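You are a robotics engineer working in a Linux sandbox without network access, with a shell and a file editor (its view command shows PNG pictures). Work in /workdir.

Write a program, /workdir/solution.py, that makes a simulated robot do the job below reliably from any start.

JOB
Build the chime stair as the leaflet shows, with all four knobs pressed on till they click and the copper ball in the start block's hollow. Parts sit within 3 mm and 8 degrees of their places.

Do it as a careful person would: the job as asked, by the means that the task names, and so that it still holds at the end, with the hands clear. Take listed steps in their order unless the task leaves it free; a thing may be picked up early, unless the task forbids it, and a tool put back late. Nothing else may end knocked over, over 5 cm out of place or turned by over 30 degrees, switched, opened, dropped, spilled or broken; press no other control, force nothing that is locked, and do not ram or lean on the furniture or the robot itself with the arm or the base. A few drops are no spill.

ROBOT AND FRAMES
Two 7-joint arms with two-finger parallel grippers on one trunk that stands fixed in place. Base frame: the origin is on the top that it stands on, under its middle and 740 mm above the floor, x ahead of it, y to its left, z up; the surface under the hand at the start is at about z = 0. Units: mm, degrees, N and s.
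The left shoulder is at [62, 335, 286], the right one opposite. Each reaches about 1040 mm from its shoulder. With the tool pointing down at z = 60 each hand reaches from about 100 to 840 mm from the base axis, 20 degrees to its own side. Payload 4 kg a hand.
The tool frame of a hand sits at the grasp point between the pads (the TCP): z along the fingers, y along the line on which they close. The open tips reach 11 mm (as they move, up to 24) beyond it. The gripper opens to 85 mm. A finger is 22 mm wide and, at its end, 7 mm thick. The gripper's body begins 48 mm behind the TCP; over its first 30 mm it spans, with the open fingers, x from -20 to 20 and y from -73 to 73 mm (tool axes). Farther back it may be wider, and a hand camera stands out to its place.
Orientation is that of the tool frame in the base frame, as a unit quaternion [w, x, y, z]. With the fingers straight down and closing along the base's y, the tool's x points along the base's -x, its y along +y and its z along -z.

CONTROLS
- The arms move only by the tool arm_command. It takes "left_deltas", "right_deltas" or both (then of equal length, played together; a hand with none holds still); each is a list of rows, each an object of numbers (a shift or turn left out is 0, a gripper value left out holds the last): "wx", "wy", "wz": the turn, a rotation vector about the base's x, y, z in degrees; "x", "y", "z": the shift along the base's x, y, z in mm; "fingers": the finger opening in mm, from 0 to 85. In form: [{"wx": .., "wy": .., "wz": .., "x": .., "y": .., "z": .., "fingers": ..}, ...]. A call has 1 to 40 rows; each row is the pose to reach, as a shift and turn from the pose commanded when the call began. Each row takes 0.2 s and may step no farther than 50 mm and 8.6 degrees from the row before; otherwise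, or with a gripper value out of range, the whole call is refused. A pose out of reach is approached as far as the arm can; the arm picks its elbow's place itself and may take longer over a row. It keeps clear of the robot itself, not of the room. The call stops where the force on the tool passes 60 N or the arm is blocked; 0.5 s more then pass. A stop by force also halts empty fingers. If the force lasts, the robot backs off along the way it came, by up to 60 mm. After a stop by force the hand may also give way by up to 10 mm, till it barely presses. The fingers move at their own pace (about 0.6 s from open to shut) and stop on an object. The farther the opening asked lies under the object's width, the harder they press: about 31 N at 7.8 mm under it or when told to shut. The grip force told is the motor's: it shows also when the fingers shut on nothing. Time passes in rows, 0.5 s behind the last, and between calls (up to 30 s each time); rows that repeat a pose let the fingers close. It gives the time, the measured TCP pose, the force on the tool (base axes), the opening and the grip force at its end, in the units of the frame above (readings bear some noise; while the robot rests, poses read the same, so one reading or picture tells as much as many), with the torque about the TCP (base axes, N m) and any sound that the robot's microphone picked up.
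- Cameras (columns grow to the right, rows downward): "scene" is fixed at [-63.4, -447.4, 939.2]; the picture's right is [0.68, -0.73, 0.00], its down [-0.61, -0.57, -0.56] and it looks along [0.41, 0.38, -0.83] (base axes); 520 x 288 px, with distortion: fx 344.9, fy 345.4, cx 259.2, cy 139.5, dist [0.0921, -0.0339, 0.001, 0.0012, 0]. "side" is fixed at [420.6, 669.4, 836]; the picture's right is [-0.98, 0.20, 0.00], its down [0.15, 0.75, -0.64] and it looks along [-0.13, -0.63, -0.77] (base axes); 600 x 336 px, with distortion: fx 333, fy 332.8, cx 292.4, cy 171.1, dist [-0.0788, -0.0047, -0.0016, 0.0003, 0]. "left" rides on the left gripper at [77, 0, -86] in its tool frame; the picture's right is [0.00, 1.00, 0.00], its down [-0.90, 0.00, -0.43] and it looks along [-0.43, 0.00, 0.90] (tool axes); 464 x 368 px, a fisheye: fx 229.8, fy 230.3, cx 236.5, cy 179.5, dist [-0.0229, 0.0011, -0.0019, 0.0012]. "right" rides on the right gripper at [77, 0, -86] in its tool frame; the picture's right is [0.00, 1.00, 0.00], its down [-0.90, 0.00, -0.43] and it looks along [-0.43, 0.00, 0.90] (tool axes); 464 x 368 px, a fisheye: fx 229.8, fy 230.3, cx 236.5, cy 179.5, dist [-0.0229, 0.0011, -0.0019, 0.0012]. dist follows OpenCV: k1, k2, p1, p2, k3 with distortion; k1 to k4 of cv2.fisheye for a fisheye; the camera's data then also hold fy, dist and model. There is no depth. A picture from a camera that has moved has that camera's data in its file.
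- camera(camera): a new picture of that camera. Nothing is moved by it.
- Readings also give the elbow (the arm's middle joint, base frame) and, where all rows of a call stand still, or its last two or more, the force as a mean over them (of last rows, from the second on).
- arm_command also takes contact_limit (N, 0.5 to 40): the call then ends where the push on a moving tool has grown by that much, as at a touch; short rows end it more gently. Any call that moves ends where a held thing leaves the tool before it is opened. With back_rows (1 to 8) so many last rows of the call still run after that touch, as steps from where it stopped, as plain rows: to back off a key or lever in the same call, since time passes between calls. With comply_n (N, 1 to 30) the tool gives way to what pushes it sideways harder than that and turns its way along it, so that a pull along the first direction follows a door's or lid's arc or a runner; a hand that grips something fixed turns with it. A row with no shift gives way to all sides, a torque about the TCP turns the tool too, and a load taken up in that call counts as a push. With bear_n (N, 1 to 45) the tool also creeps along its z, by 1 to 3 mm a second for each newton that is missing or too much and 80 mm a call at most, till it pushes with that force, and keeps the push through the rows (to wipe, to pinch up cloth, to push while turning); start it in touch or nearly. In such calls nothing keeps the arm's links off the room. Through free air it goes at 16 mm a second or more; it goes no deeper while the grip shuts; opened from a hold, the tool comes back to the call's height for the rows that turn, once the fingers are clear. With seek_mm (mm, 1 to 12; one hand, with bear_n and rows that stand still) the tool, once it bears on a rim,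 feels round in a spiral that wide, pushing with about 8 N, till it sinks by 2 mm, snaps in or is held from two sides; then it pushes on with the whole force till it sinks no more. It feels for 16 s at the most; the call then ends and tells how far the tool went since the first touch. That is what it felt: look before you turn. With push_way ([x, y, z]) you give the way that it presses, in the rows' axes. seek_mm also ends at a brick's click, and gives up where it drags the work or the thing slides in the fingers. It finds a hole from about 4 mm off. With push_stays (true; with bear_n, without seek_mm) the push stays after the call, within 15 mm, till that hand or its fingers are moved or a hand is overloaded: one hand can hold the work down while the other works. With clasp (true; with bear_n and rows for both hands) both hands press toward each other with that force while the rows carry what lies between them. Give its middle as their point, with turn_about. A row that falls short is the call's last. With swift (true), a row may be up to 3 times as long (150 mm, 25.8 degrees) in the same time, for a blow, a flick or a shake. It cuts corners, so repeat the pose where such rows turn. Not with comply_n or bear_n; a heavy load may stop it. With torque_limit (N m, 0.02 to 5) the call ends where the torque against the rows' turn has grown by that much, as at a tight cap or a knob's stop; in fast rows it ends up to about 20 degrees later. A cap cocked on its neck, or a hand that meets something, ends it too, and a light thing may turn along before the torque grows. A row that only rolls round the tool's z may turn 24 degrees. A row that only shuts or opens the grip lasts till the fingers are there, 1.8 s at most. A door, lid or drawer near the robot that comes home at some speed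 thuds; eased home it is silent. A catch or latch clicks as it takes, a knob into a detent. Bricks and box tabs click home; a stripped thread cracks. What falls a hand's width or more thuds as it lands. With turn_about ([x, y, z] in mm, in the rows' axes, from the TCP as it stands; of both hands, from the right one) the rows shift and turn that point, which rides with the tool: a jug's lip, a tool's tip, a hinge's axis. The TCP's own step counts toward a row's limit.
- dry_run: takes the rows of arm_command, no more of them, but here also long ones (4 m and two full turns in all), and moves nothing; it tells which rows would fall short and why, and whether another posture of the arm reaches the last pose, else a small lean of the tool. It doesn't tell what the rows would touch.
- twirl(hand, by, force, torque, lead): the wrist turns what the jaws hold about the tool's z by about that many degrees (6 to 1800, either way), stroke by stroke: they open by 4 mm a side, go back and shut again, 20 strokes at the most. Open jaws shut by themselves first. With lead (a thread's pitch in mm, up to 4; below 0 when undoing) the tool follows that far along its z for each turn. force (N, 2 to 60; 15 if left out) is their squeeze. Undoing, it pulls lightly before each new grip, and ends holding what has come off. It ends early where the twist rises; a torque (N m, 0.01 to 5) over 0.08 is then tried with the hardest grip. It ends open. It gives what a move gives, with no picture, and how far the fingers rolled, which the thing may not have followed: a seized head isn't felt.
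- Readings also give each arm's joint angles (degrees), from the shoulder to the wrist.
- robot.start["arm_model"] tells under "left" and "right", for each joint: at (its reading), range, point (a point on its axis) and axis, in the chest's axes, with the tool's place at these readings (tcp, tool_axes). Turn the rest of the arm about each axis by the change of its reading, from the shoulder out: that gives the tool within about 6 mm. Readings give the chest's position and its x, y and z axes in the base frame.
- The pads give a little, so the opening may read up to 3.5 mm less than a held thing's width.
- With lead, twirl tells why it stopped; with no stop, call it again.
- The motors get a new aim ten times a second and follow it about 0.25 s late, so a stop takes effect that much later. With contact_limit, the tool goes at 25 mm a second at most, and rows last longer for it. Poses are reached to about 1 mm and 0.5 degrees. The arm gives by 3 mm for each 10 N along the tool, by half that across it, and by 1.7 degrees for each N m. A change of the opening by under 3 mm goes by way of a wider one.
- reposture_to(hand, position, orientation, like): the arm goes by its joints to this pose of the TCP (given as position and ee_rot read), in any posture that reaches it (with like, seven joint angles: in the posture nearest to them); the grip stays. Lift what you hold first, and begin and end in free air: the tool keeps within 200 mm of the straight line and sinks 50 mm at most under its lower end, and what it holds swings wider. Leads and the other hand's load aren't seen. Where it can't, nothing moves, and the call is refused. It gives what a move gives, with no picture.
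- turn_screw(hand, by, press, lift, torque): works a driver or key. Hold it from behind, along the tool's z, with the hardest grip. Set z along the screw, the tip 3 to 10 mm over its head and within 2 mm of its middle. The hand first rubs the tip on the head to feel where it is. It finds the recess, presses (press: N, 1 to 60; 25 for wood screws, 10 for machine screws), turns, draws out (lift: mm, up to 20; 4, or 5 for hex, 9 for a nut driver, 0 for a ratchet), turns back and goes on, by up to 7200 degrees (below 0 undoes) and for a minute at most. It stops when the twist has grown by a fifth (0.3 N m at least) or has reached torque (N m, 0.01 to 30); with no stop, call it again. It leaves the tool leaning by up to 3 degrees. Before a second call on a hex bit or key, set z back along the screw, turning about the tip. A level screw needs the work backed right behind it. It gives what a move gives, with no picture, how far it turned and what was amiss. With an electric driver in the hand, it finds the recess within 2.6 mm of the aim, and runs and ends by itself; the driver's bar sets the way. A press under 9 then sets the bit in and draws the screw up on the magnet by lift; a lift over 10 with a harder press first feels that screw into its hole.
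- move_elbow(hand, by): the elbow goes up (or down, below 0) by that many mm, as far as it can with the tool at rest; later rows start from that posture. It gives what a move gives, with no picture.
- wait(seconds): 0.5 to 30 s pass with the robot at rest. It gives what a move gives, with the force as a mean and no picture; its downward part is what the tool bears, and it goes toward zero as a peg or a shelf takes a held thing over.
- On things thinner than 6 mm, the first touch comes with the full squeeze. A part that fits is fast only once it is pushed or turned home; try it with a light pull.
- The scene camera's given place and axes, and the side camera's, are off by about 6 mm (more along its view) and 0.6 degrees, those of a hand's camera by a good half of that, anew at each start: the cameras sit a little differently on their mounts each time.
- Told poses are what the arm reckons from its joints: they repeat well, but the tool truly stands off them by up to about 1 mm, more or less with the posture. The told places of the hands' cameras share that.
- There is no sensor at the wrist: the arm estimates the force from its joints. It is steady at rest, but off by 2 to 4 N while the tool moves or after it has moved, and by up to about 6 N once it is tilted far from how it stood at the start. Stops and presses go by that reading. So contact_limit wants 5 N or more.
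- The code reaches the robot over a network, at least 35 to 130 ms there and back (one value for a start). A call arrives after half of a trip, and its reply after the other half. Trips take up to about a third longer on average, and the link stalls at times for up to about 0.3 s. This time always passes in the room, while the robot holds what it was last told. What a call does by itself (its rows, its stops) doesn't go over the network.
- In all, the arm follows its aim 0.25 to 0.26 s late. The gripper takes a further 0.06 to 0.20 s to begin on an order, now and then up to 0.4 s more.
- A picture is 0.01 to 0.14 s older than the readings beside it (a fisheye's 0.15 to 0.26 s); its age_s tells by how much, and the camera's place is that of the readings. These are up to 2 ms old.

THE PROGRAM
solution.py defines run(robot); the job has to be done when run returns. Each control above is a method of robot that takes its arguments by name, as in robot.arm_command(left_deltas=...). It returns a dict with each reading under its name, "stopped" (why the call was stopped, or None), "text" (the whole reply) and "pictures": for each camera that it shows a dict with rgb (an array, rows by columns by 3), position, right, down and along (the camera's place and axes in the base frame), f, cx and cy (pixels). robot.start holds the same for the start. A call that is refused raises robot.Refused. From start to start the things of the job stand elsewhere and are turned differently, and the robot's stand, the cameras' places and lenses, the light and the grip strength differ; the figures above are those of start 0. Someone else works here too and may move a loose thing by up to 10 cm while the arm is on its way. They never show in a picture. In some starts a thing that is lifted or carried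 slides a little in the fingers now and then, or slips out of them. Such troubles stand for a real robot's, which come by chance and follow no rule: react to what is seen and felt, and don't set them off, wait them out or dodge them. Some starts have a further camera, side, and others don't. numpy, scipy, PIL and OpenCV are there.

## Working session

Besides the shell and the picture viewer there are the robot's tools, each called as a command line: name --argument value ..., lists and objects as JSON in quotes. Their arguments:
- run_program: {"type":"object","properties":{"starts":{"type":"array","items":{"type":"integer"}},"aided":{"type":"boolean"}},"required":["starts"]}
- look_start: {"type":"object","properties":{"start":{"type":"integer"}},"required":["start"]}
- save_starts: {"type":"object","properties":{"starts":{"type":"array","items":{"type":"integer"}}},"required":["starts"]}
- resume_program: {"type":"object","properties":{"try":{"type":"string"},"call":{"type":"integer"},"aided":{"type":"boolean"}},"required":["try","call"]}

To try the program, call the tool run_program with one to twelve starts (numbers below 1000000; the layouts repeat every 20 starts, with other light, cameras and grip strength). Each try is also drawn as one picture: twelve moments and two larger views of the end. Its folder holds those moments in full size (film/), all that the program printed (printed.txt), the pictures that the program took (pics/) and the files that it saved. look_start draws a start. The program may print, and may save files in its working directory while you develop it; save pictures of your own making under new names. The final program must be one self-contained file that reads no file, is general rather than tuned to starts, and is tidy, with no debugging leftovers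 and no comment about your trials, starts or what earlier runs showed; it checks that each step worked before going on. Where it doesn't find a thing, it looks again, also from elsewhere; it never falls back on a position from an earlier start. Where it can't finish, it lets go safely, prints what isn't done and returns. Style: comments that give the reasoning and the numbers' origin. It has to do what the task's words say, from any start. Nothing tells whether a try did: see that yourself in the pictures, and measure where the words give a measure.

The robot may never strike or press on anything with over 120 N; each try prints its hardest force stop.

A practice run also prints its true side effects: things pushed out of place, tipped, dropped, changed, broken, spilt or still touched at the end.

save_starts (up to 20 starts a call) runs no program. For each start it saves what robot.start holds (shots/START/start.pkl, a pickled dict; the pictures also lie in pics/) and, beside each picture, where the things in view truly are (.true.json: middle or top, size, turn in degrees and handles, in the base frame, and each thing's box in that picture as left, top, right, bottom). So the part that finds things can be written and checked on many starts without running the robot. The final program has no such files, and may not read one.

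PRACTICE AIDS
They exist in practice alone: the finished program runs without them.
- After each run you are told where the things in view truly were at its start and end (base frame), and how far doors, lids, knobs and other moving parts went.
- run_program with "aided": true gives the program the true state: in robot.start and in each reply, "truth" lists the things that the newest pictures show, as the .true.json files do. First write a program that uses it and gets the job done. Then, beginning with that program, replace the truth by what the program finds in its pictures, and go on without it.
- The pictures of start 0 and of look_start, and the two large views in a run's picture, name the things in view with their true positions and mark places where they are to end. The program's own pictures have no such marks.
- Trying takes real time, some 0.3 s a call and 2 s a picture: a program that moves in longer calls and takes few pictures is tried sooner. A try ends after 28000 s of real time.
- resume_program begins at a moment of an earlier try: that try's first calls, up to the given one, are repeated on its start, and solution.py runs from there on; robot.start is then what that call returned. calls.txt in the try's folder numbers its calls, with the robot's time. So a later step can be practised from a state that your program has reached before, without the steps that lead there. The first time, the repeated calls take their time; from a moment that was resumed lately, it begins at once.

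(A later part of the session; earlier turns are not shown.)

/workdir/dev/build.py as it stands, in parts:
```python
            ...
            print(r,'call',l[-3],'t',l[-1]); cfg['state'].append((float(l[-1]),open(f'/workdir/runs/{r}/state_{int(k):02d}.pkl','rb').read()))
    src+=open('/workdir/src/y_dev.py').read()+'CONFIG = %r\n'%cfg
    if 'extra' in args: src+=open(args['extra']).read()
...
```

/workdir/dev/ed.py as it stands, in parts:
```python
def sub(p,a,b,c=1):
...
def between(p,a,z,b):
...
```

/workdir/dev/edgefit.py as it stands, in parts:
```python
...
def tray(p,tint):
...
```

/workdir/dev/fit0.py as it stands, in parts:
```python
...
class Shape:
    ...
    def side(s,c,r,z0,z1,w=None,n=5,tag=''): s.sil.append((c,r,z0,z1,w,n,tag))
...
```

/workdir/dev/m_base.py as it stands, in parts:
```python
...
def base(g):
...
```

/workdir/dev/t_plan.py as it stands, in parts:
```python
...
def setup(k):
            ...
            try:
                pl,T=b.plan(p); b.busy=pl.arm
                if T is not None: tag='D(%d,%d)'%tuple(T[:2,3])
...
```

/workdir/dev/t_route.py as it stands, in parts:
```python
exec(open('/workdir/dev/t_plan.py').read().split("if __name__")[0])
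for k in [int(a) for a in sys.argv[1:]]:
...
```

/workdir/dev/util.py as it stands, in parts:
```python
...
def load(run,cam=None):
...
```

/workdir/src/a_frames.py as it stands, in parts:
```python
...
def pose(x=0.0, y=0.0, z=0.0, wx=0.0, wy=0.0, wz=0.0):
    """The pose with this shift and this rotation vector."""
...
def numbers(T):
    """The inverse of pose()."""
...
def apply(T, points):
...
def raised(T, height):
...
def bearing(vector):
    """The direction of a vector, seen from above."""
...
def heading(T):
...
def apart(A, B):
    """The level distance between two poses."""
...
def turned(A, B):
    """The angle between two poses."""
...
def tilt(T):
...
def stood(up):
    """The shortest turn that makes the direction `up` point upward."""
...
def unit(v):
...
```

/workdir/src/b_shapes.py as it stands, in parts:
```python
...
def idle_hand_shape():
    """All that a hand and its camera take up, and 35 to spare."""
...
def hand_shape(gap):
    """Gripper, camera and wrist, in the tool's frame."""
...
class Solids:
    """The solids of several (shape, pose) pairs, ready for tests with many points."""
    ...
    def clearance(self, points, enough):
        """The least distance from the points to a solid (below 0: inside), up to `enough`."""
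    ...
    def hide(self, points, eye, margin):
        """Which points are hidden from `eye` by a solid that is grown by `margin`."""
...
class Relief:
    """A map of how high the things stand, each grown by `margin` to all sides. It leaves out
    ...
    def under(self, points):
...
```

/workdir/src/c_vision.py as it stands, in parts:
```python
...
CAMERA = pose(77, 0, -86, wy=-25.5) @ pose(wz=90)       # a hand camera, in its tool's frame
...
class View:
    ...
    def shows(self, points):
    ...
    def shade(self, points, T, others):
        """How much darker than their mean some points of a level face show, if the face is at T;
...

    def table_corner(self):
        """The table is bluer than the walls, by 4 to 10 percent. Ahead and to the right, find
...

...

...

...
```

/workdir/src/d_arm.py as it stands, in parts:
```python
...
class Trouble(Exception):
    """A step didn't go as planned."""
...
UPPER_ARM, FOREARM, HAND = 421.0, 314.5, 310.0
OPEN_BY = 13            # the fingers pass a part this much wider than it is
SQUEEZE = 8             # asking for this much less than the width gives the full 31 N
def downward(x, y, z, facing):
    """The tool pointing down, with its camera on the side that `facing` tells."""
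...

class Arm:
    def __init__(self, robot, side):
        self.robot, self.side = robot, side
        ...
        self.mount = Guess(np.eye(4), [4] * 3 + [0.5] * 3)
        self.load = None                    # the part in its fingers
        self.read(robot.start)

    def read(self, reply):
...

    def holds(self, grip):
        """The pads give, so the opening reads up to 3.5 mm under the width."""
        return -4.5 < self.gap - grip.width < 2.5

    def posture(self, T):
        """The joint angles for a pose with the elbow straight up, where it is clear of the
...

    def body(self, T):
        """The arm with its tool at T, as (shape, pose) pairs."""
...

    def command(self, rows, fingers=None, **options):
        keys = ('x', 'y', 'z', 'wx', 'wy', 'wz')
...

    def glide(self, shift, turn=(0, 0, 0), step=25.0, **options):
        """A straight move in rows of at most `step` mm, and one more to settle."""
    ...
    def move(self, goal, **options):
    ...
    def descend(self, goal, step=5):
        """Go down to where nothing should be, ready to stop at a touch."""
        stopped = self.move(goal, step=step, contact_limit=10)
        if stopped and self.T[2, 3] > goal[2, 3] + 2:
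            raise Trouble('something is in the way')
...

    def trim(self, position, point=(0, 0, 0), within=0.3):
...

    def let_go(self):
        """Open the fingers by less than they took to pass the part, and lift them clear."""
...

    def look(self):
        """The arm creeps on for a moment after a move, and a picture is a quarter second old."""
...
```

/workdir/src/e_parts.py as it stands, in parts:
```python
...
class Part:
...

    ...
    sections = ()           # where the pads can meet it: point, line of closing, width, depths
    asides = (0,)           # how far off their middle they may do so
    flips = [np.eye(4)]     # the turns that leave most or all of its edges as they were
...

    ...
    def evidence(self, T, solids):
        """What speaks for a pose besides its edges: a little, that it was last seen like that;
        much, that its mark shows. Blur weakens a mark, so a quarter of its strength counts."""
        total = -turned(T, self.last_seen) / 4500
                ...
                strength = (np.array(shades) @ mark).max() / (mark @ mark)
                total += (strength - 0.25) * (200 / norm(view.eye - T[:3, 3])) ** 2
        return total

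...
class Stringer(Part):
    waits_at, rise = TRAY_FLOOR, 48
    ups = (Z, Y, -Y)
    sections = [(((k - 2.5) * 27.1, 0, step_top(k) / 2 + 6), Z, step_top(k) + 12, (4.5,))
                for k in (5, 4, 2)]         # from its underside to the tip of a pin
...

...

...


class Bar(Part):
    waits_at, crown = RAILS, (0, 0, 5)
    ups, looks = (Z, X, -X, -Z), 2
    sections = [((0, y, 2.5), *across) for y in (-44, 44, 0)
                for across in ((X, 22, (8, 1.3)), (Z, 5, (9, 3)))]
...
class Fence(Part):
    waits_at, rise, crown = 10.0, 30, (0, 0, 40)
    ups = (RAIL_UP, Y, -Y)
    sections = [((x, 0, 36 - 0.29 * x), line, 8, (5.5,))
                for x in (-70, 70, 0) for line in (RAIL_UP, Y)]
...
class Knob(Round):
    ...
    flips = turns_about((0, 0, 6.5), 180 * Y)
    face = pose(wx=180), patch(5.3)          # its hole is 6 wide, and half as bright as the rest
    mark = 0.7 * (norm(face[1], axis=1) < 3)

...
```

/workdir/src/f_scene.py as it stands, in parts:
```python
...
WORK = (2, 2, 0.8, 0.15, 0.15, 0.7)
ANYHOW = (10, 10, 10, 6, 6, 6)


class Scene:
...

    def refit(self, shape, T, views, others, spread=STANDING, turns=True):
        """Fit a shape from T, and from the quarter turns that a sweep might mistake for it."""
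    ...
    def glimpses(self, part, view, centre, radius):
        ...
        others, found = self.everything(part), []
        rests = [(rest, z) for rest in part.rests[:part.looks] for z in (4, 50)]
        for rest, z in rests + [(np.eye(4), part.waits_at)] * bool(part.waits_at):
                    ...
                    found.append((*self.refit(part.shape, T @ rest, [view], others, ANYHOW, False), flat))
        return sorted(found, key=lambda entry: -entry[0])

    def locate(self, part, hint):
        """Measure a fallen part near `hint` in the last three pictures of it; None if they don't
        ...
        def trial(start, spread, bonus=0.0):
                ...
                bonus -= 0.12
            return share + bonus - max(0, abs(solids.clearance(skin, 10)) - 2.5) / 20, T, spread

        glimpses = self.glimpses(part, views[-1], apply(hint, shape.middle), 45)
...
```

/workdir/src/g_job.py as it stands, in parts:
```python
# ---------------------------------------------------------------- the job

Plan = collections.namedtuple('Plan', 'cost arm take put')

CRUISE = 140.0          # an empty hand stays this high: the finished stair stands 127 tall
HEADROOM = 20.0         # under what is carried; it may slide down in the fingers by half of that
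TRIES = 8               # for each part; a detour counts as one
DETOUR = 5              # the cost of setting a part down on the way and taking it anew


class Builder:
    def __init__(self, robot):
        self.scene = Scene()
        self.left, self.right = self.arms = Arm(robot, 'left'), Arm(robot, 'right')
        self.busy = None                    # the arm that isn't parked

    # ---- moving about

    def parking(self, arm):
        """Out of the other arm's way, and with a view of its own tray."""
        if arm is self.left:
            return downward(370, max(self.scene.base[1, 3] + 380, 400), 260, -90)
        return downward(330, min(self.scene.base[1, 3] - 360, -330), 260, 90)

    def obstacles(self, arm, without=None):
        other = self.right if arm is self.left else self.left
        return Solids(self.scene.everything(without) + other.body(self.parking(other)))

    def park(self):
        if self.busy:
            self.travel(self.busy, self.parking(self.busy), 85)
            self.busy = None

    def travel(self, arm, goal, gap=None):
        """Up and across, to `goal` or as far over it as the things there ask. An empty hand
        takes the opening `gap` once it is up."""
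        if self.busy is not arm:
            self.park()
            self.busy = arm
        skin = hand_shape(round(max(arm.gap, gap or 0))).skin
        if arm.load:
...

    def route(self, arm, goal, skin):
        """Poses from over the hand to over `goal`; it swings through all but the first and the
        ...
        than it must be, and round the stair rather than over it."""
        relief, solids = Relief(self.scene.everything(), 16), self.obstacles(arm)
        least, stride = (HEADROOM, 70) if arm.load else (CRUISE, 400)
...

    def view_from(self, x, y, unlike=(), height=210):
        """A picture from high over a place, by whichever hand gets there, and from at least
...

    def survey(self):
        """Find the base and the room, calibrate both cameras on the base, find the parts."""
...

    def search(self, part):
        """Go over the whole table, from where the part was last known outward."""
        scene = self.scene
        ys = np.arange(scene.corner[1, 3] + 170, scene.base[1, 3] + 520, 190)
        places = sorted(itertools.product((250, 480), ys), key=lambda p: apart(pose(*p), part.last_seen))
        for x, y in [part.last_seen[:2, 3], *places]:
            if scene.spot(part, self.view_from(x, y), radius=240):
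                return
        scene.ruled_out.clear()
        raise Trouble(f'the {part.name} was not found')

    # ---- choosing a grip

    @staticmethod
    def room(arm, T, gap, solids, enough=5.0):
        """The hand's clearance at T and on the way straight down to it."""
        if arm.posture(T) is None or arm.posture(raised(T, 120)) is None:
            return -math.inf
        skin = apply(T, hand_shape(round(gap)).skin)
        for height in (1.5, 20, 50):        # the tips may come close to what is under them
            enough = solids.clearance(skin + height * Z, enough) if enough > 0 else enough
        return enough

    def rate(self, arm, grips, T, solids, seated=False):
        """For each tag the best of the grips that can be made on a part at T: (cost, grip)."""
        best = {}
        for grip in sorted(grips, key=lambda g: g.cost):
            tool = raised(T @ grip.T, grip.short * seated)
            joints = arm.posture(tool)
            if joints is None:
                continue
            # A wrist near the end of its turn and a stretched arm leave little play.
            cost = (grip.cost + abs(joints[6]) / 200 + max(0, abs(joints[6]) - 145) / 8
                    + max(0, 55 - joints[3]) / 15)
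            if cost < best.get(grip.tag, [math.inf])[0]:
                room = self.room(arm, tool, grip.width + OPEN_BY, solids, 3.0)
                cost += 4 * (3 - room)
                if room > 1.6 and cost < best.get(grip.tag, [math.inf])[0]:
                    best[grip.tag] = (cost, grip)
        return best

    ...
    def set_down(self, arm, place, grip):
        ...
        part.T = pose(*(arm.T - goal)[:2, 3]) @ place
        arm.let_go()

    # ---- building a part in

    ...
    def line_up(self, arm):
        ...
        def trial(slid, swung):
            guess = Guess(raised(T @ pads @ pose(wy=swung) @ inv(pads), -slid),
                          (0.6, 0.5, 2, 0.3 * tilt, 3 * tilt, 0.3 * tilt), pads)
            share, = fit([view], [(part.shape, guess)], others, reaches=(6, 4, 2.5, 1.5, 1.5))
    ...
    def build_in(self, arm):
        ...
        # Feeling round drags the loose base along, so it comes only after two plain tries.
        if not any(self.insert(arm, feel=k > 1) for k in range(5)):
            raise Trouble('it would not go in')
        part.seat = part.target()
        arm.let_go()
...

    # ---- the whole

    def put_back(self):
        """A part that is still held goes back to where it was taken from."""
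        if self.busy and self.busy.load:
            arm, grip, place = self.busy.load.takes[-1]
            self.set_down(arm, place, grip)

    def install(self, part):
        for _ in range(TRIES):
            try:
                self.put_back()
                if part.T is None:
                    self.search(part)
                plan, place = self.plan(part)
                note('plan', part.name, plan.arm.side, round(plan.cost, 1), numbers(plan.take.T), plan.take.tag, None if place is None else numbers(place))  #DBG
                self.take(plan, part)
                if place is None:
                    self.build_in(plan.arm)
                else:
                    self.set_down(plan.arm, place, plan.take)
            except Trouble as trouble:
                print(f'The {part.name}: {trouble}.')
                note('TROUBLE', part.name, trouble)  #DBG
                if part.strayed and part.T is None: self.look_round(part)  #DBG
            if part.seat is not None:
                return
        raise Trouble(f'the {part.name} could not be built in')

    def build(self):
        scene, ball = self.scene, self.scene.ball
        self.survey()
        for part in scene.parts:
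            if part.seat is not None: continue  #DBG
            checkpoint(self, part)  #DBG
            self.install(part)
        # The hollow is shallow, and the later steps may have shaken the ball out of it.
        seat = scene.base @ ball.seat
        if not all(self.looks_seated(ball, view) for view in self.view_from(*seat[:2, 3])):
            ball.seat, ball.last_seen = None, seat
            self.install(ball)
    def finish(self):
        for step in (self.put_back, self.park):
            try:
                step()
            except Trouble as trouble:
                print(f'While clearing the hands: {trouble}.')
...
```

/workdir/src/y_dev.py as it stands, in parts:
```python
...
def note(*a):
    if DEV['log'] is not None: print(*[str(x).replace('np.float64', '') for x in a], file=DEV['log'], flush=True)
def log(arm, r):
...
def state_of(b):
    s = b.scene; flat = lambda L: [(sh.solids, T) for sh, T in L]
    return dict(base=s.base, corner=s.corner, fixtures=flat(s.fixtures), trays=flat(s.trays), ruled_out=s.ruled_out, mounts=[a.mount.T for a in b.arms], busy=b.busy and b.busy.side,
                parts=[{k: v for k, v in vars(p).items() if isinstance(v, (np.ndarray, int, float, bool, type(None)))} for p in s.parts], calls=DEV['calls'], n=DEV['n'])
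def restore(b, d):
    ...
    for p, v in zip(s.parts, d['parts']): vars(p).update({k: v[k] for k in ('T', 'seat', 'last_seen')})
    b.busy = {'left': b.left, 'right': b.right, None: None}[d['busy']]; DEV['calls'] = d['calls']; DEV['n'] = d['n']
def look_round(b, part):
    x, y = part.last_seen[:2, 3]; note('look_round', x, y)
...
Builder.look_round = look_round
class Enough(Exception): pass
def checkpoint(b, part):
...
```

```bash
cd /workdir; cat > /tmp/e9.py <<'EOF'
exec(open('/workdir/dev/ed.py').read())
sub('e_parts.py','''much, that its mark shows. Blur weakens a mark, so a quarter of its strength counts."""''','''much, that its mark shows. From afar a mark keeps a quarter of its strength; a blank face
        gives under a tenth."""''')
sub('e_parts.py','(strength - 0.25)','(strength - 0.15)')
sub('e_parts.py',"""its hole is 6 wide, and half as bright as the rest
    mark = 0.7 * (norm""","""its hole is 6 wide, and a third as bright as the rest
    mark = 1.1 * (norm""")

# ---- arm
sub('d_arm.py','''class Arm:
''','''def way_up(T):
    """The direction in which a hand comes and goes: as upright as can be along its pads."""
    return unit(Z - T[2, 1] * T[:3, 1])


def backed(T, distance):
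    return pose(*distance * way_up(T)) @ T


class Arm:
''')
sub('d_arm.py','''        self.load = None                    # the part in its fingers
''','''        self.load = None                    # the part in its fingers
        self.parked = True
''')
sub('d_arm.py','''    def holds(self, grip):
        """The pads give, so the opening reads up to 3.5 mm under the width."""
        return -4.5 < self.gap - grip.width < 2.5
''','''    def holds(self, grip, slack=2.5):
        """The pads give, so the opening reads up to 3.5 mm under the width."""
        return -4.5 < self.gap - grip.width < slack
''')
between('d_arm.py','    def body(','    def command(','''    def body(self, T, hand):
        """The arm with its tool at T, as (shape, pose) pairs."""
        joints = self.posture(T)
        links = [] if joints is None else self.links(joints)
        return [(hand, T), *zip(map(link_shape, (UPPER_ARM, FOREARM)), links)]

    def room(self, T, gap, solids, enough):
        """The hand's clearance at T and on the way down to it, up to `enough`."""
        if self.posture(T) is None or self.posture(raised(T, 120)) is None:
            return -math.inf
        skin = apply(T, hand_shape(round(gap)).skin)
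        for height in (1.5, 20, 50):        # the tips may come close to what is under them
            if enough > 0:
                enough = solids.clearance(skin + height * way_up(T), enough)
        return enough

    def room_to_grip(self, T, grip, solids):
        """The same for the open hand and for the nearly shut one, which must catch nothing else."""
        room = self.room(T, grip.width + OPEN_BY, solids, 3.0)
        skin = apply(backed(T, 1.5), hand_shape(round(grip.width + 3)).skin)
        return solids.clearance(skin, room) if room > 0 else room

''')
sub('d_arm.py','if stopped and self.T[2, 3] > goal[2, 3] + 2:','if stopped and norm(goal[:3, 3] - self.T[:3, 3]) > 2.5:')
between('d_arm.py','    def let_go(','    def look(','''    def let_go(self, away):
        """Open the fingers by less than they took to pass the part, and draw them clear."""
        self.load = None
        self.fingers(self.gap + OPEN_BY - 3)
        self.glide(55 * away, step=12)

''')

# ---- vision
sub('c_vision.py','''    def table_corner(self):''','''    def is_screened(self, shape, T, others):
        """Whether other things stand in front of a good part of a shape."""
        return others.hide(apply(T, shape.skin) + Z, self.eye, 0.5).mean() > 0.25

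    def table_corner(self):''')

# ---- scene
sub('f_scene.py','''    def refit(self''','''    def free_places(self, part, rest):
        """The poses in which a part can lie like `rest` on the table or in a tray, 28 mm clear
        of all else. The places are 50 mm apart or more, and the handiest comes first."""
        relief, skin = Relief(self.everything(part), 28), apply(rest, part.shape.skin)
        size, (x_end, y_end) = norm(skin[:, :2], axis=1).max() + 70, self.corner[:2, 3]
        spots = [pose(x, y) for x in np.arange(150 + size, x_end - size, 20)
                 for y in np.arange(y_end + size, self.base[1, 3] + 450, 20)]
        spots.sort(key=lambda T: apart(T, part.last_seen) + 2 * apart(T, self.base))
        skins = {yaw: apply(pose(wz=yaw), skin[::1 + len(skin) // 200]) for yaw in range(0, 360, 30)}
        places = []
        for spot in spots:
            if all(apart(spot, T) > 50 for T in places[::-1]):
                z = self.floor(spot)
                places += [raised(spot, z) @ pose(wz=yaw) @ rest for yaw, points in skins.items()
                           if relief.under(points + spot[:3, 3]).max() < z + 0.5]
        return places

    def refit(self''')
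sub('f_scene.py','''for z in (4, 50)]''','''for z in (4, 45, 85)]''')
sub('f_scene.py','''        return sorted(found, key=lambda entry: -entry[0])

    def locate''','''        seat = self.base @ part.target() if part.takes else None        # it may have fallen home
        if seat is not None and norm(seat[:2, 3] - centre[:2]) < radius:
            found.append((*self.refit(part.shape, seat, [view], others, STANDING, False), seat))
        return sorted(found, key=lambda entry: -entry[0])

    def locate''')
sub('f_scene.py','''            return share + bonus - max(0, abs(solids.clearance(skin, 10)) - 2.5) / 20, T, spread
''','''            gap = solids.clearance(skin, 10)
            if part.takes and apart(T, self.base @ part.target()) < 2:  # the solids have no hollows
                gap = max(gap, 0)
            return share + bonus - max(0, abs(gap) - 2.5) / 20, T, spread
''')

# ---- job
s=open('/workdir/src/g_job.py').read()
def cut(a,z): i=s.index(a); return s[i:s.index(z,i)]
route=cut('    def route(','    def view_from(').replace('self.obstacles(arm)','self.obstacles(arm, now=True)')
survey=cut('    def survey(','    def search(').replace('self.park()','self.park(arm)')
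buildin=cut('    # ---- building a part in','    # ---- the whole').replace('arm.let_go()','arm.let_go(Z)')
open('/workdir/src/g_move.py','w').write('''# ---------------------------------------------------------------- moving about

CRUISE = 140.0          # an empty hand stays this high: the finished stair stands 127 tall
HEADROOM = 20.0         # under what is carried; it may slide down in the fingers by half of that


class Mover:
    """Moves the arms over the table. One waits aside while the other works."""

    def __init__(self, robot):
        self.scene = Scene()
        self.left, self.right = self.arms = Arm(robot, 'left'), Arm(robot, 'right')

    def other(self, arm):
        return self.right if arm is self.left else self.left

    def parking(self, arm):
        """Out of the other arm's way, and with a view of its own tray."""
        if arm is self.left:
            return downward(370, max(self.scene.base[1, 3] + 380, 400), 260, -90)
        return downward(330, min(self.scene.base[1, 3] - 360, -330), 260, 90)

    def obstacles(self, arm, without=None, now=False):
        """What an arm has to keep clear of: right now, or once the other one is parked."""
        other = self.other(arm)
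        if other.parked or not now:
            body = other.body(self.parking(other), idle_hand_shape())
        else:
            body = other.body(other.T, hand_shape(round(other.gap)))
            if other.load:
                body.append((other.load.shape, other.T @ other.load.held))
        return Solids(self.scene.everything(without) + body)

    def park(self, arm):
        if not arm.parked and not arm.load:
            self.cross(arm, self.parking(arm), 85)
            arm.parked = True

    def travel(self, arm, goal, gap=None):
        self.park(self.other(arm))
        arm.parked = False
        self.cross(arm, goal, gap)

    def cross(self, arm, goal, gap):
        """Up and across, to `goal` or as far over it as the things there ask. An empty hand
        takes the opening `gap` once it is up."""
'''+cut('        skin = hand_shape(round(max(arm.gap','    def route(')+route+'''    def view_from(self, x, y, suits=None, height=210):
        """A picture from over a place, by whichever hand gets there, as a list of one view or
        none. `suits` tells which positions of the camera will do."""
        for arm in self.arms if y > self.scene.base[1, 3] + 100 else self.arms[::-1]:
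            solids = self.obstacles(arm)
            out = unit(np.array([x, y, 0]) - arm.shoulder * [1, 1, 0])
            inward = out * np.sign(400 - apart(pose(x, y), pose(*arm.shoulder)))
            for back, turn, aside in itertools.product(
                    (0, 60, 120), (-90, 90, -140, 140, 0), (0, -130, 130)):
                T = downward(x, y, height, bearing(out) - turn * arm.sign)
                T = pose(*back * inward) @ T @ pose(y=aside)
                if (not suits or suits((T @ CAMERA)[:3, 3])) and arm.room(T, 85, solids, 25) >= 25:
                    self.travel(arm, T, 85)
                    return [arm.look()]
        return []


# ---------------------------------------------------------------- getting to know the table

class Finder(Mover):
'''+survey+'''    def search(self, part):
        """Go over the whole table, from where a part was last known outward. If one of its kind
        has fallen, or it isn't found standing, look for it in every attitude."""
        scene = self.scene
        part.strayed = any(twin.strayed for twin in scene.parts if twin.name == part.name)
        ys = np.arange(scene.corner[1, 3] + 150, scene.base[1, 3] + 560, 190)
        places = itertools.product((130, 330, 520), ys)
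        places = sorted(places, key=lambda place: apart(pose(*place), part.last_seen))
        for _ in range(2):
            for x, y in [part.last_seen[:2, 3], *places]:
                for view in self.view_from(x, y):
                    if self.track_down(part, view) if part.strayed else scene.spot(part, [view], radius=240):
                        return
            part.strayed = True
            scene.ruled_out.clear()
        raise Trouble(f'the {part.name} was not found')

    def track_down(self, part, view):
        """Follow up the two best glimpses of a fallen part with a picture from another side.
        If none shows the face with its mark, or the opposite one, take a third that does."""
        scene, tried = self.scene, []
        glimpses = scene.glimpses(part, view, view.tool[:2, 3], 240)
        glimpses.sort(key=lambda glimpse: min(apart(glimpse[1], part.last_seen), 300) / 2000 - glimpse[0])
        note('glimpses', [(round(s, 2), apply(T, part.shape.middle).round()) for s, T, _ in glimpses[:5]])  #DBG
        for share, hint, flat in glimpses:
            middle = apply(hint, part.shape.middle)
            if share < SEEN - 0.1 or len(tried) > 1 or any(norm((middle - at)[:2]) < 30 for at in tried):
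                continue
            tried.append(middle)
            part.views = [view] + self.view_from(*middle[:2], lambda eye: norm(eye - view.eye) > 120)
            part.T = scene.locate(part, hint)
            if part.T is not None and part.face:
                face = part.T @ part.face[0]

                def shows_face(eye):
                    return abs(unit(eye - face[:3, 3]) @ face[:3, 2]) > 0.42

                if not any(shows_face(other.eye) for other in part.views):
                    part.views += self.view_from(*face[:2, 3], shows_face, 170)
                    part.T = scene.locate(part, part.T)
            if part.T is not None:
                shown(part.views[-1], [(part.shape, part.T)], scene.everything(part))  #DBG
                return True
            scene.ruled_out.append((part.name, flat))
        return False


''')
open('/workdir/src/h_plan.py','w').write('''# ---------------------------------------------------------------- choosing grips

# `arm` takes the part with the grip `take`. Then it is set down at `place`, or built in with the
# grip `put`; if there is a `meeting`, that is done by the other hand, which takes it over there.
Plan = collections.namedtuple('Plan', 'cost arm take put place meeting', defaults=[None] * 5)

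NO_PLAN = Plan(math.inf)
DETOUR = 5              # the cost of setting a part down on the way and taking it anew
UPRIGHT = 25            # up to this tilt, a part is taken as if it stood
REACH_IN = 95           # a hand comes this far along its axis to take a part from the other


class Planner:
    """Finds the next move for one part. A way is a pair of a cost and a grip."""

    def __init__(self, mover, part):
        self.arms, self.scene, self.part = mover.arms, mover.scene, part
        self.solids = {arm: mover.obstacles(arm, part) for arm in self.arms}
        self.places = {}
        puts = self.ways(self.scene.base @ part.target(), part.leans, seated=True)
        self.puts = {key: way for key, way in puts.items() if key[1] is not None}

    def rate(self, arm, grips, T, seated=False):
        """The best way for each tag, of these grips on the part at T."""
        best = {}
        for grip in sorted(grips, key=lambda grip: grip.cost):
            tool = raised(T @ grip.T, grip.short * seated)
            joints, least = arm.posture(tool), best.get(grip.tag, [math.inf])[0]
            if joints is None:
                continue
            # A wrist near the end of its turn and a stretched arm leave little play.
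            cost = (grip.cost + abs(joints[6]) / 200 + max(0, abs(joints[6]) - 145) / 8
                    + max(0, 55 - joints[3]) / 15)
            if T is self.part.T:
                cost += self.part.grudge(arm, grip)
            if cost < least:
                # Arm and camera err by about 1 mm, so less room than 1.6 is a last resort.
                room = arm.room_to_grip(tool, grip, self.solids[arm])
                cost += 4 * (3 - room) + 20 * max(0, 1.6 - room)
                if room > 0.7 and cost < least:
                    best[grip.tag] = (cost, grip)
        return best

    def ways(self, T, leans, seated=False):
        """The ways to grip the part as it stands at T, by (arm, tag)."""
        facings, ways = np.array(self.scene.facings()) - heading(T), {}
        for arm in self.arms if tilt(T) < UPRIGHT else []:
            for lean in leans:
                rated = self.rate(arm, self.part.grips(facings, lean), T, seated)
                for tag, way in rated.items():
                    ways[arm, tag] = min(way, ways.get((arm, tag), way), key=by_first)
                if isinstance(self.part, Round) and not seated:     # it has hundreds of grips
                    if any(cost < abs(lean) / 8 + 1 for cost, _ in rated.values()):
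                        break
        return ways

    def spare_ways(self, T):
        """The same for a part that has fallen, and lies at T."""
        grips = self.part.spare_grips(T) if self.part.strayed else []
        return {(arm, tag): way for arm in self.arms for tag, way in self.rate(arm, grips, T).items()}

    @staticmethod
    def drop(grip, rest):
        """How far the part is from lying like `rest` when the hand is 1.5 over the floor."""
        tool = rest @ grip.T
        lowest = apply(tool, hand_shape(round(grip.width)).skin)[:, 2].min()
        return max(0, 1.5 - lowest) if abs(tool[2, 1]) < 0.3 else math.inf

    def landings(self, arm, grip, k):
        """The free places at which this grip can easily lay the part down in its k-th rest."""
        part, scene = self.part, self.scene
        drop = self.drop(grip, part.rests[k])
        if k not in self.places:
            self.places[k] = scene.free_places(part, part.rests[k])
        places = [(T, drop) for T in self.places[k] if drop < 9]
        if isinstance(part, Bar) and k == 0:        # on the rails, a deep grip is possible
            places[:0] = [(T @ pose(wz=yaw), 0) for bar in scene.parts for yaw in (0, 180)
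                          if isinstance(bar, Bar) and bar.T is None for _, _, T in bar.takes[:1]
                          if self.solids[arm].clearance(apply(T, bar.shape.skin) + 9 * Z, 6) > 5]
        for T, drop in places:
            if any(cost < grip.cost + 0.7 for cost, _ in self.rate(arm, [grip], raised(T, drop)).values()):
                yield T

    def turn_over(self, T):
        """The best plan to take the part with the hand leaning one way, and to lay it down more
        upright with the hand leaning the other way."""
        part, best = self.part, NO_PLAN
        rests = {k: rest for k, rest in enumerate(part.rests) if tilt(rest) < tilt(T) - 25}
        turns = [(grip.cost + self.drop(grip, rest) / 2 + tilt(rest) / 9, grip, k)
                 for grip in part.spare_grips(T) for k, rest in rests.items()
                 if self.drop(grip, rest) < 9]
        for (least, grip, k), arm in itertools.product(sorted(turns, key=by_first), self.arms):
            if best.cost < least + 1:
                break
            for cost, _ in self.rate(arm, [grip], T).values():
                for place in itertools.islice(self.landings(arm, grip, k), 1):
                    best = min(best, Plan(cost + least - grip.cost, arm, grip, grip, place), key=by_first)
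        return best

    def meeting(self, giver, take, taker, put):
        """A pose of the part, as low as may be, in which both hands can hold it. Each comes from
        its own side."""
        shape, solids = self.part.shape, Solids(self.scene.everything(self.part))
        across = pose(wx=90 * giver.sign) @ stood(take.T[:3, 2] - put.T[:3, 2]) @ pose(*-shape.middle)
        rolls = sorted((pose(wy=roll) @ across for roll in range(0, 360, 30)),
                       key=lambda T: (T @ take.T)[2, 2] + (T @ put.T)[2, 2])
        for z, roll, x, y, yaw in itertools.product(
                (90, 150, 210, 270), rolls, (460, 380, 300), (0, -90, 90, -180, 180), (0, -30, 30)):
            T = pose(x, y, z, wz=yaw) @ roll
            tools = [(arm, T @ grip.T @ pose(z=-back), grip.width + OPEN_BY)
                     for back in (0, REACH_IN) for arm, grip in ((giver, take), (taker, put))]
            if (all(arm.posture(tool) is not None for arm, tool, _ in tools)
                    and solids.clearance(apply(T, shape.skin), 35) >= 35
                    and all(arm.room(tool, gap, solids, 35) >= 35 for arm, tool, gap in tools)):
                return T
        return None

    def handover(self, T):
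        """A long part can't be rolled upright on the table, as a finger would come under it.
        The best plan to pass it from hand to hand instead."""
        def keep_apart(take, put):
            hand = Solids([(hand_shape(take.width + OPEN_BY), take.T)])
            skin = hand_shape(put.width + OPEN_BY).skin
            return all(hand.clearance(apply(put.T, skin - back * Z), 12) >= 12 for back in (0, 30, 60))

        pairs = [(cost + more, giver, take, taker, put)
                 for (giver, _), (cost, take) in self.spare_ways(T).items()
                 for (taker, _), (more, put) in self.puts.items() if taker is not giver]
        pairs = (pair for pair in sorted(pairs, key=by_first) if keep_apart(pair[2], pair[4]))
        for cost, giver, take, taker, put in itertools.islice(pairs, 10):
            meeting = self.meeting(giver, take, taker, put)
            if meeting is not None:
                return Plan(cost + DETOUR, giver, take, put, None, meeting)
        return NO_PLAN

    def headway(self, T, takes):
        """The best plan that gets the part from T into its place, or at least more upright.
        Changing arms costs a little."""
        plans = [Plan(cost + self.puts[key][0] + key[0].parked / 2, key[0], grip, self.puts[key][1])
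                 for key, (cost, grip) in takes.items() if key in self.puts]
        if plans or not self.part.strayed or tilt(T) < UPRIGHT and self.part.steady:
            return min(plans, key=by_first, default=NO_PLAN)
        return self.handover(T) if self.part.long else self.turn_over(T)

    def plan(self):
        """Some parts lie close under a shoulder, or out of the reach of the arm that reaches their
        place, or so that the wrist would run out of turn. They go by way of a free place."""
        part = self.part
        if not self.puts:
            raise Trouble('the hand has no room at its place')
        takes = self.ways(part.T, LEANS)
        best = self.headway(part.T, takes)
        # A detour has to gain something; for a part that isn't standing, any plan is welcome.
        slack = 1.5 if tilt(part.T) < UPRIGHT and part.steady else 1000
        onward = DETOUR + min(cost for cost, _ in self.puts.values()) + slack
        k = np.argmax(np.array(part.ups) @ part.T[2, :3])
        takes = [(cost, arm, grip) for ways in (takes, {} if best.arm else self.spare_ways(part.T))
                 for (arm, _), (cost, grip) in ways.items()]
        for cost, arm, grip in sorted(takes, key=by_first)[:16]:
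            for T in itertools.islice(self.landings(arm, grip, k), 12) if best.cost > cost + onward else []:
                total = cost + DETOUR + self.headway(T, self.ways(T, [0])).cost
                best = min(best, Plan(total, arm, grip, grip, T), key=by_first)
                if best.cost < cost + onward:
                    break
        if best.arm is None:
            raise Trouble('no way to take it was found')
        return best


''')
open('/workdir/src/i_job.py','w').write('''# ---------------------------------------------------------------- the job

TRIES = 14              # for each part; each detour and each turning over counts as one


class Builder(Finder):

    # ---- taking a part

    def sight(self, arm, part, turns=False):
        """Measure a part anew from where the hand is. Somebody may have moved it."""
        scene, view, before = self.scene, arm.look(), part.T
        part.last_seen, others = before, scene.everything(part)
        if part.strayed:
            part.views.append(view)
            T = scene.locate(part, before)
            share = T is not None  #DBG
        else:
            share, T = scene.refit(part.shape, before, [view], others, turns=turns)
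            T = T if share > SEEN else None
        note('sight', part.name, round(float(share), 2), *([] if T is None else [numbers(inv(before) @ T), numbers(T)]))  #DBG
        shown(view, [(part.shape, before if T is None else T)], others)  #DBG
        if T is None and view.is_screened(part.shape, before, Solids(others)):
            return
        part.T = T
        if T is None:
            if part.strayed or not scene.spot(part, [view], centre=before[:2, 3], radius=130):
                scene.ruled_out.append((part.name, before))
            raise Trouble('it is not where it was')
        if apart(T, before) > 8 or turned(T, before) > 8:
            raise Trouble('it lies otherwise than it seemed')
        if isinstance(part, Bar) and not part.strayed:
            mark = view.shade(part.face[1], T @ part.face[0], Solids(others))
            part.mark = part.mark if mark is None else mark

    @staticmethod
    def grasp(arm, part, goal, away, grip, put):
        """Come in against the direction `away` till the tool is at `goal`, and grip."""
        arm.move(pose(*(part.rise - 3) * away) @ goal)
        if not arm.descend(goal, step=3):
            arm.trim(goal[:3, 3], within=0.8)
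        arm.fingers(grip.width - SQUEEZE)
        if not arm.holds(grip, slack=1.2):
            arm.fingers(grip.width + OPEN_BY)
            raise Trouble('the grip missed')
        # The pads centre it and turn it square; along them it stays where it was. A round part
        # is from now on thought of as turned to suit the grip with which it is put in place.
        x, _, z, _, wy, _ = numbers(inv(arm.T) @ goal)
        miss, waist = pose(x, 0, z, wy=wy), part.waist * Z
        part.held = miss @ inv(put.T)
        part.held[:3, 3] += apply(miss @ inv(grip.T), waist) - apply(part.held, waist)
        part.T, part.grip, part.views, arm.load = None, put, [], part

    def take(self, arm, part, grip, put):
        part.takes.append((arm, grip, part.T))
        self.travel(arm, backed(part.T @ grip.T, part.rise + 40), grip.width + OPEN_BY)
        self.sight(arm, part, turns=isinstance(part, EndPiece))
        arm.descend(backed(part.T @ grip.T, part.rise))
        self.sight(arm, part)
        goal = part.T @ grip.T
        part.takes[-1] = (arm, grip, part.T)
        if arm.room_to_grip(goal, grip, self.obstacles(arm, part)) < 0.3:
            raise Trouble('the fingers have no room')
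        self.grasp(arm, part, goal, way_up(goal), grip, put)
        arm.glide(16 * Z, step=4)

    def hand_over(self, giver, meeting, grip):
        """The other hand measures the part, which may have slid down, and takes it with `grip`."""
        scene, taker, part = self.scene, self.other(giver), giver.load
        self.travel(giver, meeting @ inv(part.held))
        T, views = giver.T @ part.held, []
        start = T @ grip.T @ pose(z=-REACH_IN)
        self.travel(taker, start, grip.width + OPEN_BY)
        others = scene.everything() + [(hand_shape(round(giver.gap)), giver.T)]
        try:
            for back in (REACH_IN, part.rise + 10):
                taker.descend(T @ grip.T @ pose(z=-back))
                views.append(taker.look())
                starts = [pose(*slid * giver.T[:3, 2]) @ T for slid in (0, 6, 12)]
                share, found = max((scene.refit(part.shape, guess, views, others, IN_HAND, False)
                                    for guess in starts), key=by_first)
                note('in hand', round(share, 2), numbers(inv(T) @ found))  #DBG
                shown(views[-1], [(part.shape, found)], others)  #DBG
                if share < SEEN:
                    raise Trouble('the other hand does not see it')
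                T = found
            self.grasp(taker, part, T @ grip.T, -(T @ grip.T)[:3, 2], grip, grip)
        except Trouble:
            taker.move(start)
            raise
        giver.let_go(-giver.T[:3, 2])
        return taker

    def set_down(self, arm, place, grip):
        """Lower the held part till it or a finger tip touches, and let go."""
        part, goal = arm.load, place @ grip.T
        goal[:3, 3] += apply(place, part.waist * Z) - apply(goal @ part.held, part.waist * Z)
        self.travel(arm, goal)
        arm.move(raised(goal, 16), step=5, contact_limit=10)
        arm.trim(raised(goal, 16)[:3, 3], within=0.6)
        arm.move(raised(goal, -2), step=1.2, contact_limit=7)
        part.T = part.last_seen = pose(*(arm.T - goal)[:2, 3]) @ place
        arm.let_go(way_up(goal))

'''+buildin+'''    # ---- the whole

    def put_back(self):
        """A part that is still held goes back to where it was taken from. One that has changed
        hands goes to a free place, or else to where it was at first."""
        for arm in self.arms:
            if part := arm.load:
                taker, grip, place = part.takes[-1]
                if taker is not arm:
                    grip = part.grip
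                    place = next(Planner(self, part).landings(arm, grip, 0), part.takes[0][2])
                self.set_down(arm, place, grip)

    def advance(self, part):
        """Make the next move with a part."""
        self.put_back()
        if part.T is None:
            self.search(part)
        _, arm, take, put, place, meeting = plan = Planner(self, part).plan()
        note('plan', part.name, arm.side, round(plan.cost, 1), numbers(take.T), take.tag, *([] if meeting is None else ['meeting', numbers(meeting)]), None if place is None else numbers(place))  #DBG
        self.take(arm, part, take, put if meeting is None else take)
        if meeting is not None:
            arm = self.hand_over(arm, meeting, put)
        if place is None:
            self.build_in(arm)
        else:
            self.set_down(arm, place, take)

    def install(self, part):
        for _ in range(TRIES):
            try:
                self.advance(part)
            except Trouble as trouble:
                print(f'The {part.name}: {trouble}.')
                note('TROUBLE', part.name, trouble)  #DBG
            if part.seat is not None:
                return
        raise Trouble(f'the {part.name} could not be built in')

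'''+s[s.index('    def build(self):'):].replace('''        for step in (self.put_back, self.park):
            try:
                step()
''','''        for step in (self.put_back, lambda: self.park(self.left), lambda: self.park(self.right)):
            try:
                step()
''').replace('ball.seat, ball.last_seen = None, seat','ball.seat, ball.last_seen, ball.strayed = None, seat, True'))
import os; os.remove('/workdir/src/g_job.py')
sub('i_job.py','''        if not any(self.insert(arm, feel=k > 1) for k in range(5)):
''','''        if not any(self.insert(arm, feel=k > 1) for k in range(5)):
            part.strayed = True             # it may not be the way round that it seemed
''')
sub('i_job.py','(0.6, 0.5, 2, 0.3 * tilt, 3 * tilt, 0.3 * tilt), pads)','(0.6 + part.strayed, 0.5, 2, 0.3 * tilt, 3 * tilt, 0.3 * tilt), pads)')
sub('f_scene.py','ANYHOW = (10, 10, 10, 6, 6, 6)\n','ANYHOW = (10, 10, 10, 6, 6, 6)\nIN_HAND = (3, 3, 3, 2, 2, 2)\n')
sub('e_parts.py','''    asides = (0,)  ''','''    long = False            # it is longer than the fingers open
    steady = True           # it stays upright on the bare table
    asides = (0,)  ''')
sub('e_parts.py','''    ups = (Z, Y, -Y)
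''','''    ups, long = (Z, Y, -Y), True
''')
sub('e_parts.py','''    ups, looks = (Z, X, -X, -Z), 2
''','''    ups, looks, long = (Z, X, -X, -Z), 2, True
''')
sub('e_parts.py','''    ups = (RAIL_UP, Y, -Y)
''','''    ups, long, steady = (RAIL_UP, Y, -Y), True, False
''')
sub('y_dev.py',"busy=b.busy and b.busy.side,","busy=next((a.side for a in b.arms if not a.parked), None),")
sub('y_dev.py',"    b.busy = {'left': b.left, 'right': b.right, None: None}[d['busy']]; DEV","    for a in b.arms: a.parked = a.side != d['busy']\n    DEV")
between('y_dev.py','def look_round','class Enough','')
EOF
cp -r src dev/src_v3pre; python3 /tmp/e9.py; ls src; python3 - <<'EOF'
s=open('/workdir/dev/t_plan.py').read()
s=s.replace("pl,T=b.plan(p); b.busy=pl.arm","p.last_seen=p.T; pl=Planner(b,p).plan(); T=pl.place; pl.arm.parked=False; b.other(pl.arm).parked=True")
open('/workdir/dev/t_plan.py','w').write(s)
EOF
(python3 dev/t_plan.py 0 1 2 3 4 5 6 7 8 9 > /tmp/p1.txt 2>&1 &) ; python3 dev/t_plan.py 10 11 12 13 14 15 16 17 18 19; sleep 20; cat /tmp/p1.txt
```

```text
a_frames.py
b_shapes.py
c_vision.py
d_arm.py
e_parts.py
f_scene.py
g_move.py
h_plan.py
i_job.py
y_dev.py
10 24s blue bar l4 lean15 | yellow bar l10 lean15 | orange bar l6 | red bar l4 lean15 | end box l4 lean15 | ball l8 lean15(5.0, -4, 0) 4s | knob r8(7.5, 7, 0)D(327,-15) 9s
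11 12s blue bar l4 lean15 | yellow bar l10 lean15 | orange bar l7 | end box l9 lean15D(272,-30)
12 12s purple bar l4 lean15 | green bar l4 lean15 | yellow bar l6 | orange bar l10 lean15 | red bar l4 lean15 | end box l6 lean15 | knob r6 lean15(7.5, 0, -15)
13 72s purple bar l4 lean15 | blue bar l4 lean15 | green bar l4 lean15 | yellow bar l7 | orange bar l10 lean15 | red bar l4 lean15 | start block r9 lean25D(253,-109) | end box r6 lean15 | knob r6(1.0, 0, 0) 22s | knob r13 lean25(7.5, 0, -25)D(347,-95) 39s
14 20s purple bar l4 lean15 | green bar l4 lean15 | yellow bar l6 | orange bar l10 lean15 | red bar l4 lean15 | end box r8 lean15D(332,-160) | knob r6 lean15(7.5, 0, -15) 5s | knob l7 lean15(7.5, 0, -15) 8s
15 23s purple bar l4 lean15 | blue bar l4 lean15 | green bar l4 lean15 | yellow bar r7 | orange bar l7 | red bar l16 lean15D(282,479) | end box r5 lean15 | ball r5(5.0, 4, 0) 8s | knob r6 lean15(7.5, 0, -15) 7s
16 47s purple bar l4 lean15 | blue bar l4 lean15 | green bar l4 lean15 | yellow bar r7 | orange bar l7 | red bar l4 lean15 | ball r8 lean15(5.0, -4, 0) 4s | knob l5(4.5, 4, 0) 24s | knob r7 lean15(7.5, 0, -15) 5s
17 28s purple bar l4 lean15 | green bar l4 lean15 | yellow bar l7 | orange bar l10 lean15 | end box r4 lean15 | knob r11 lean25(7.5, 0, -25)D(227,-195) 7s | knob r6 lean15(7.5, 0, -15) 5s
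18 36s purple bar l4 lean15 | blue bar l4 lean15 | green bar l4 lean15 | yellow bar r7 | orange bar l11 lean15 | red bar l4 lean15 | start block l9 lean15D(433,140) | knob r8 lean15(7.5, -5.5, -15) 7s | knob r4(4.5, 0, 0) 7s
19 24s purple bar l4 lean15 | green bar l4 lean15 | yellow bar l7 | orange bar l10 lean15
0 19s purple bar l4 lean15 | green bar l4 lean15 | yellow bar l6 | orange bar l10 lean15 | red bar l4 lean15 | knob r12 lean35(7.5, -7, -35)D(327,-215) 9s
1 42s purple bar l4 lean15 | blue bar l4 lean15 | green bar l4 lean15 | yellow bar r7 | orange bar l10 lean15 | red bar l4 lean15 | end box r11 lean35D(452,-90) | knob r6 lean15(7.5, 0, -15) 13s
2 33s purple bar l4 lean15 | green bar l4 lean15 | yellow bar l6 | orange bar l10 lean15 | red bar l4 lean15 | end box r11 lean25D(352,-230) | knob r9 lean15(4.5, 0, -15) 9s | knob r6 lean15(7.5, 0, -15) 4s
3 23s purple bar l4 lean15 | green bar l4 lean15 | yellow bar l6 | orange bar l10 lean15 | red bar l4 lean15 | end box r6 lean15 | knob r10 lean25(7.5, 0, -25)D(227,-95) 8s
4 38s purple bar l4 lean15 | green bar l4 lean15 | yellow bar l7 | orange bar l10 lean15 | start block r4 lean15 | ball l10(5.0, 7, 0) 7s | knob l7 lean15(7.5, 0, -15) 17s
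5 20s purple bar l4 lean15 | green bar l4 lean15 | yellow bar r7 | orange bar l10 lean15 | start block r10 lean15D(413,-119)
6 22s purple bar l4 lean15 | green bar l4 lean15 | yellow bar r7 | orange bar l10 lean15 | red bar l4 lean15 | ball r11 lean25(5.0, -5.5, 0) 4s | knob r8 lean15(7.5, -7, -15) 4s
7 18s purple bar l4 lean15 | green bar l4 lean15 | yellow bar l6 | orange bar l10 lean15 | end box r10 lean35D(332,-280) | ball r8 lean15(5.0, -4, 0) | knob r6 lean15(7.5, 0, -15) 4s
8 33s purple bar l4 lean15 | green bar l5 lean15 | yellow bar r7 | orange bar l10 lean15D(243,288) | red bar l8 lean15D(243,288) | end box r9 lean25D(252,-40) | knob r10 lean25(7.5, 0, -25)D(227,-25) 11s | knob r6 lean15(7.5, 0, -15) 8s
9 24s purple bar l4 lean15 | blue bar l4 lean15 | green bar l4 lean15 | yellow bar r7 | orange bar l7 | red bar l4 lean15 | knob r6 lean15(7.5, 0, -15) 7s
```

```bash
cd /workdir; grep -h "^plan" runs/011_start29/log.txt | cut -c1-150; cat > /tmp/t3.py <<'EOF'
import sys; sys.argv=['x']
exec(open('/workdir/dev/t_plan.py').read().split("if __name__")[0])
b=setup(9)
for p in b.scene.parts[:8]:
    if isinstance(p,Bar):
        P=Planner(b,p); tk=P.ways(p.T,LEANS[:3])
        print(p.name,p.T[:2,3].round(),'takes',sorted((round(c,1),a.side[0],t) for (a,t),(c,g) in tk.items())[:3],'puts',sorted((round(c,1),a.side[0],t) for (a,t),(c,g) in P.puts.items())[:3])
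    p.takes=[(None,None,p.T)]; p.seat=p.target(); p.T=None
EOF
python3 /tmp/t3.py | sed 's/np.float64//g'
```

```text
plan stringer left 3.0 [-13.5   -0.    42.34   0.   180.     0.  ] (180, 0) None
plan stringer left 2.5 [-13.5   -0.    42.34   0.   180.     0.  ] (180, 0) None
plan purple bar left 3.9 [ -0.     4.44  19.08 119.27 119.27 -15.7 ] (90, -15, 7) None
plan blue bar right 1.1 [   0.      0.     17.05  127.28 -127.28   -0.  ] (-90, 0, 7) None
plan green bar left 1.0 [ -0.     0.    17.05 127.28 127.28   0.  ] (90, 0, 7) None
plan yellow bar right 7.1 [   0.      0.     23.05  127.28 -127.28   -0.  ] (-90, 0, 1) None
plan orange bar left 7.0 [ -0.     0.    23.05 127.28 127.28   0.  ] (90, 0, 1) None
plan red bar left 4.0 [ -0.     4.44  19.08 119.27 119.27 -15.7 ] (90, -15, 7) None
plan start block right 1.4 [ -0.    -0.    74.81   0.   180.     0.  ] (0, 0) None
plan end box right 1.6 [  0.     0.    29.81 180.     0.     0.  ] (0, 0) None
plan ball left 2.5 [   0.      0.     25.69  137.92 -115.66   -0.  ] (5.0, 0, 0) None
plan fence left 0.8 [-13.5   -0.    50.25   0.   180.     0.  ] (180, 0) None
plan fence left 0.9 [-13.5   -0.    50.25   0.   180.     0.  ] (180, 0) None
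plan knob left 0.1 [  0.     0.    25.8  177.12 -32.07  -0.  ] (7.5, 0, 0) None
plan knob right 0.6 [ -0.     0.    25.8  177.3   31.04   0.  ] (7.5, 0, 0) None
plan knob right 0.4 [ -0.     0.    25.8  177.26  31.29   0.  ] (7.5, 0, 0) None
plan knob right 6.5 [   4.73   -1.76   27.82 -173.09   31.19   22.79] (7.5, 0, -15) None
purple bar [299. 428.] takes [((1.9), 'l', (90, -15, 7)), ((4.9), 'l', (90, -15, 1)), ((6.0), 'l', (90, -15, -1.2))] puts [((0.1), 'r', (-90, 0, 7)), ((1.9), 'r', (-90, -15, 7)), ((2.0), 'l', (90, -15, 7))]
blue bar [299. 328.] takes [((1.9), 'l', (90, -15, 7)), ((4.9), 'l', (90, -15, 1)), ((6.0), 'l', (90, -15, -1.2))] puts [((0.1), 'r', (-90, 0, 7)), ((0.3), 'l', (90, 0, 7)), ((0.6), 'l', (-90, 0, 7))]
green bar [298. 478.] takes [((1.9), 'l', (90, -15, 7)), ((3.2), 'l', (90, 0, 1)), ((4.1), 'l', (-90, 0, 1))] puts [((0.1), 'r', (-90, 0, 7)), ((0.3), 'l', (90, 0, 7)), ((0.6), 'l', (-90, 0, 7))]
yellow bar [299. 278.] takes [((3.4), 'r', (90, 0, 1)), ((3.6), 'r', (-90, 0, 1)), ((4.5), 'r', (90, 0, -1.2))] puts [((0.0), 'r', (-90, 0, 7)), ((0.3), 'l', (90, 0, 7)), ((0.6), 'l', (-90, 0, 7))]
orange bar [298. 528.] takes [((3.2), 'l', (90, 0, 1)), ((3.7), 'l', (-90, 0, 1)), ((4.3), 'l', (90, 0, -1.2))] puts [((0.0), 'r', (-90, 0, 7)), ((0.3), 'l', (90, 0, 7)), ((0.6), 'l', (-90, 0, 7))]
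red bar [299. 378.] takes [((1.9), 'l', (90, -15, 7)), ((4.9), 'l', (90, -15, 1)), ((6.0), 'l', (90, -15, -1.2))] puts [((0.0), 'r', (-90, 0, 7)), ((0.4), 'l', (90, 0, 7)), ((0.5), 'l', (-90, 0, 7))]
```

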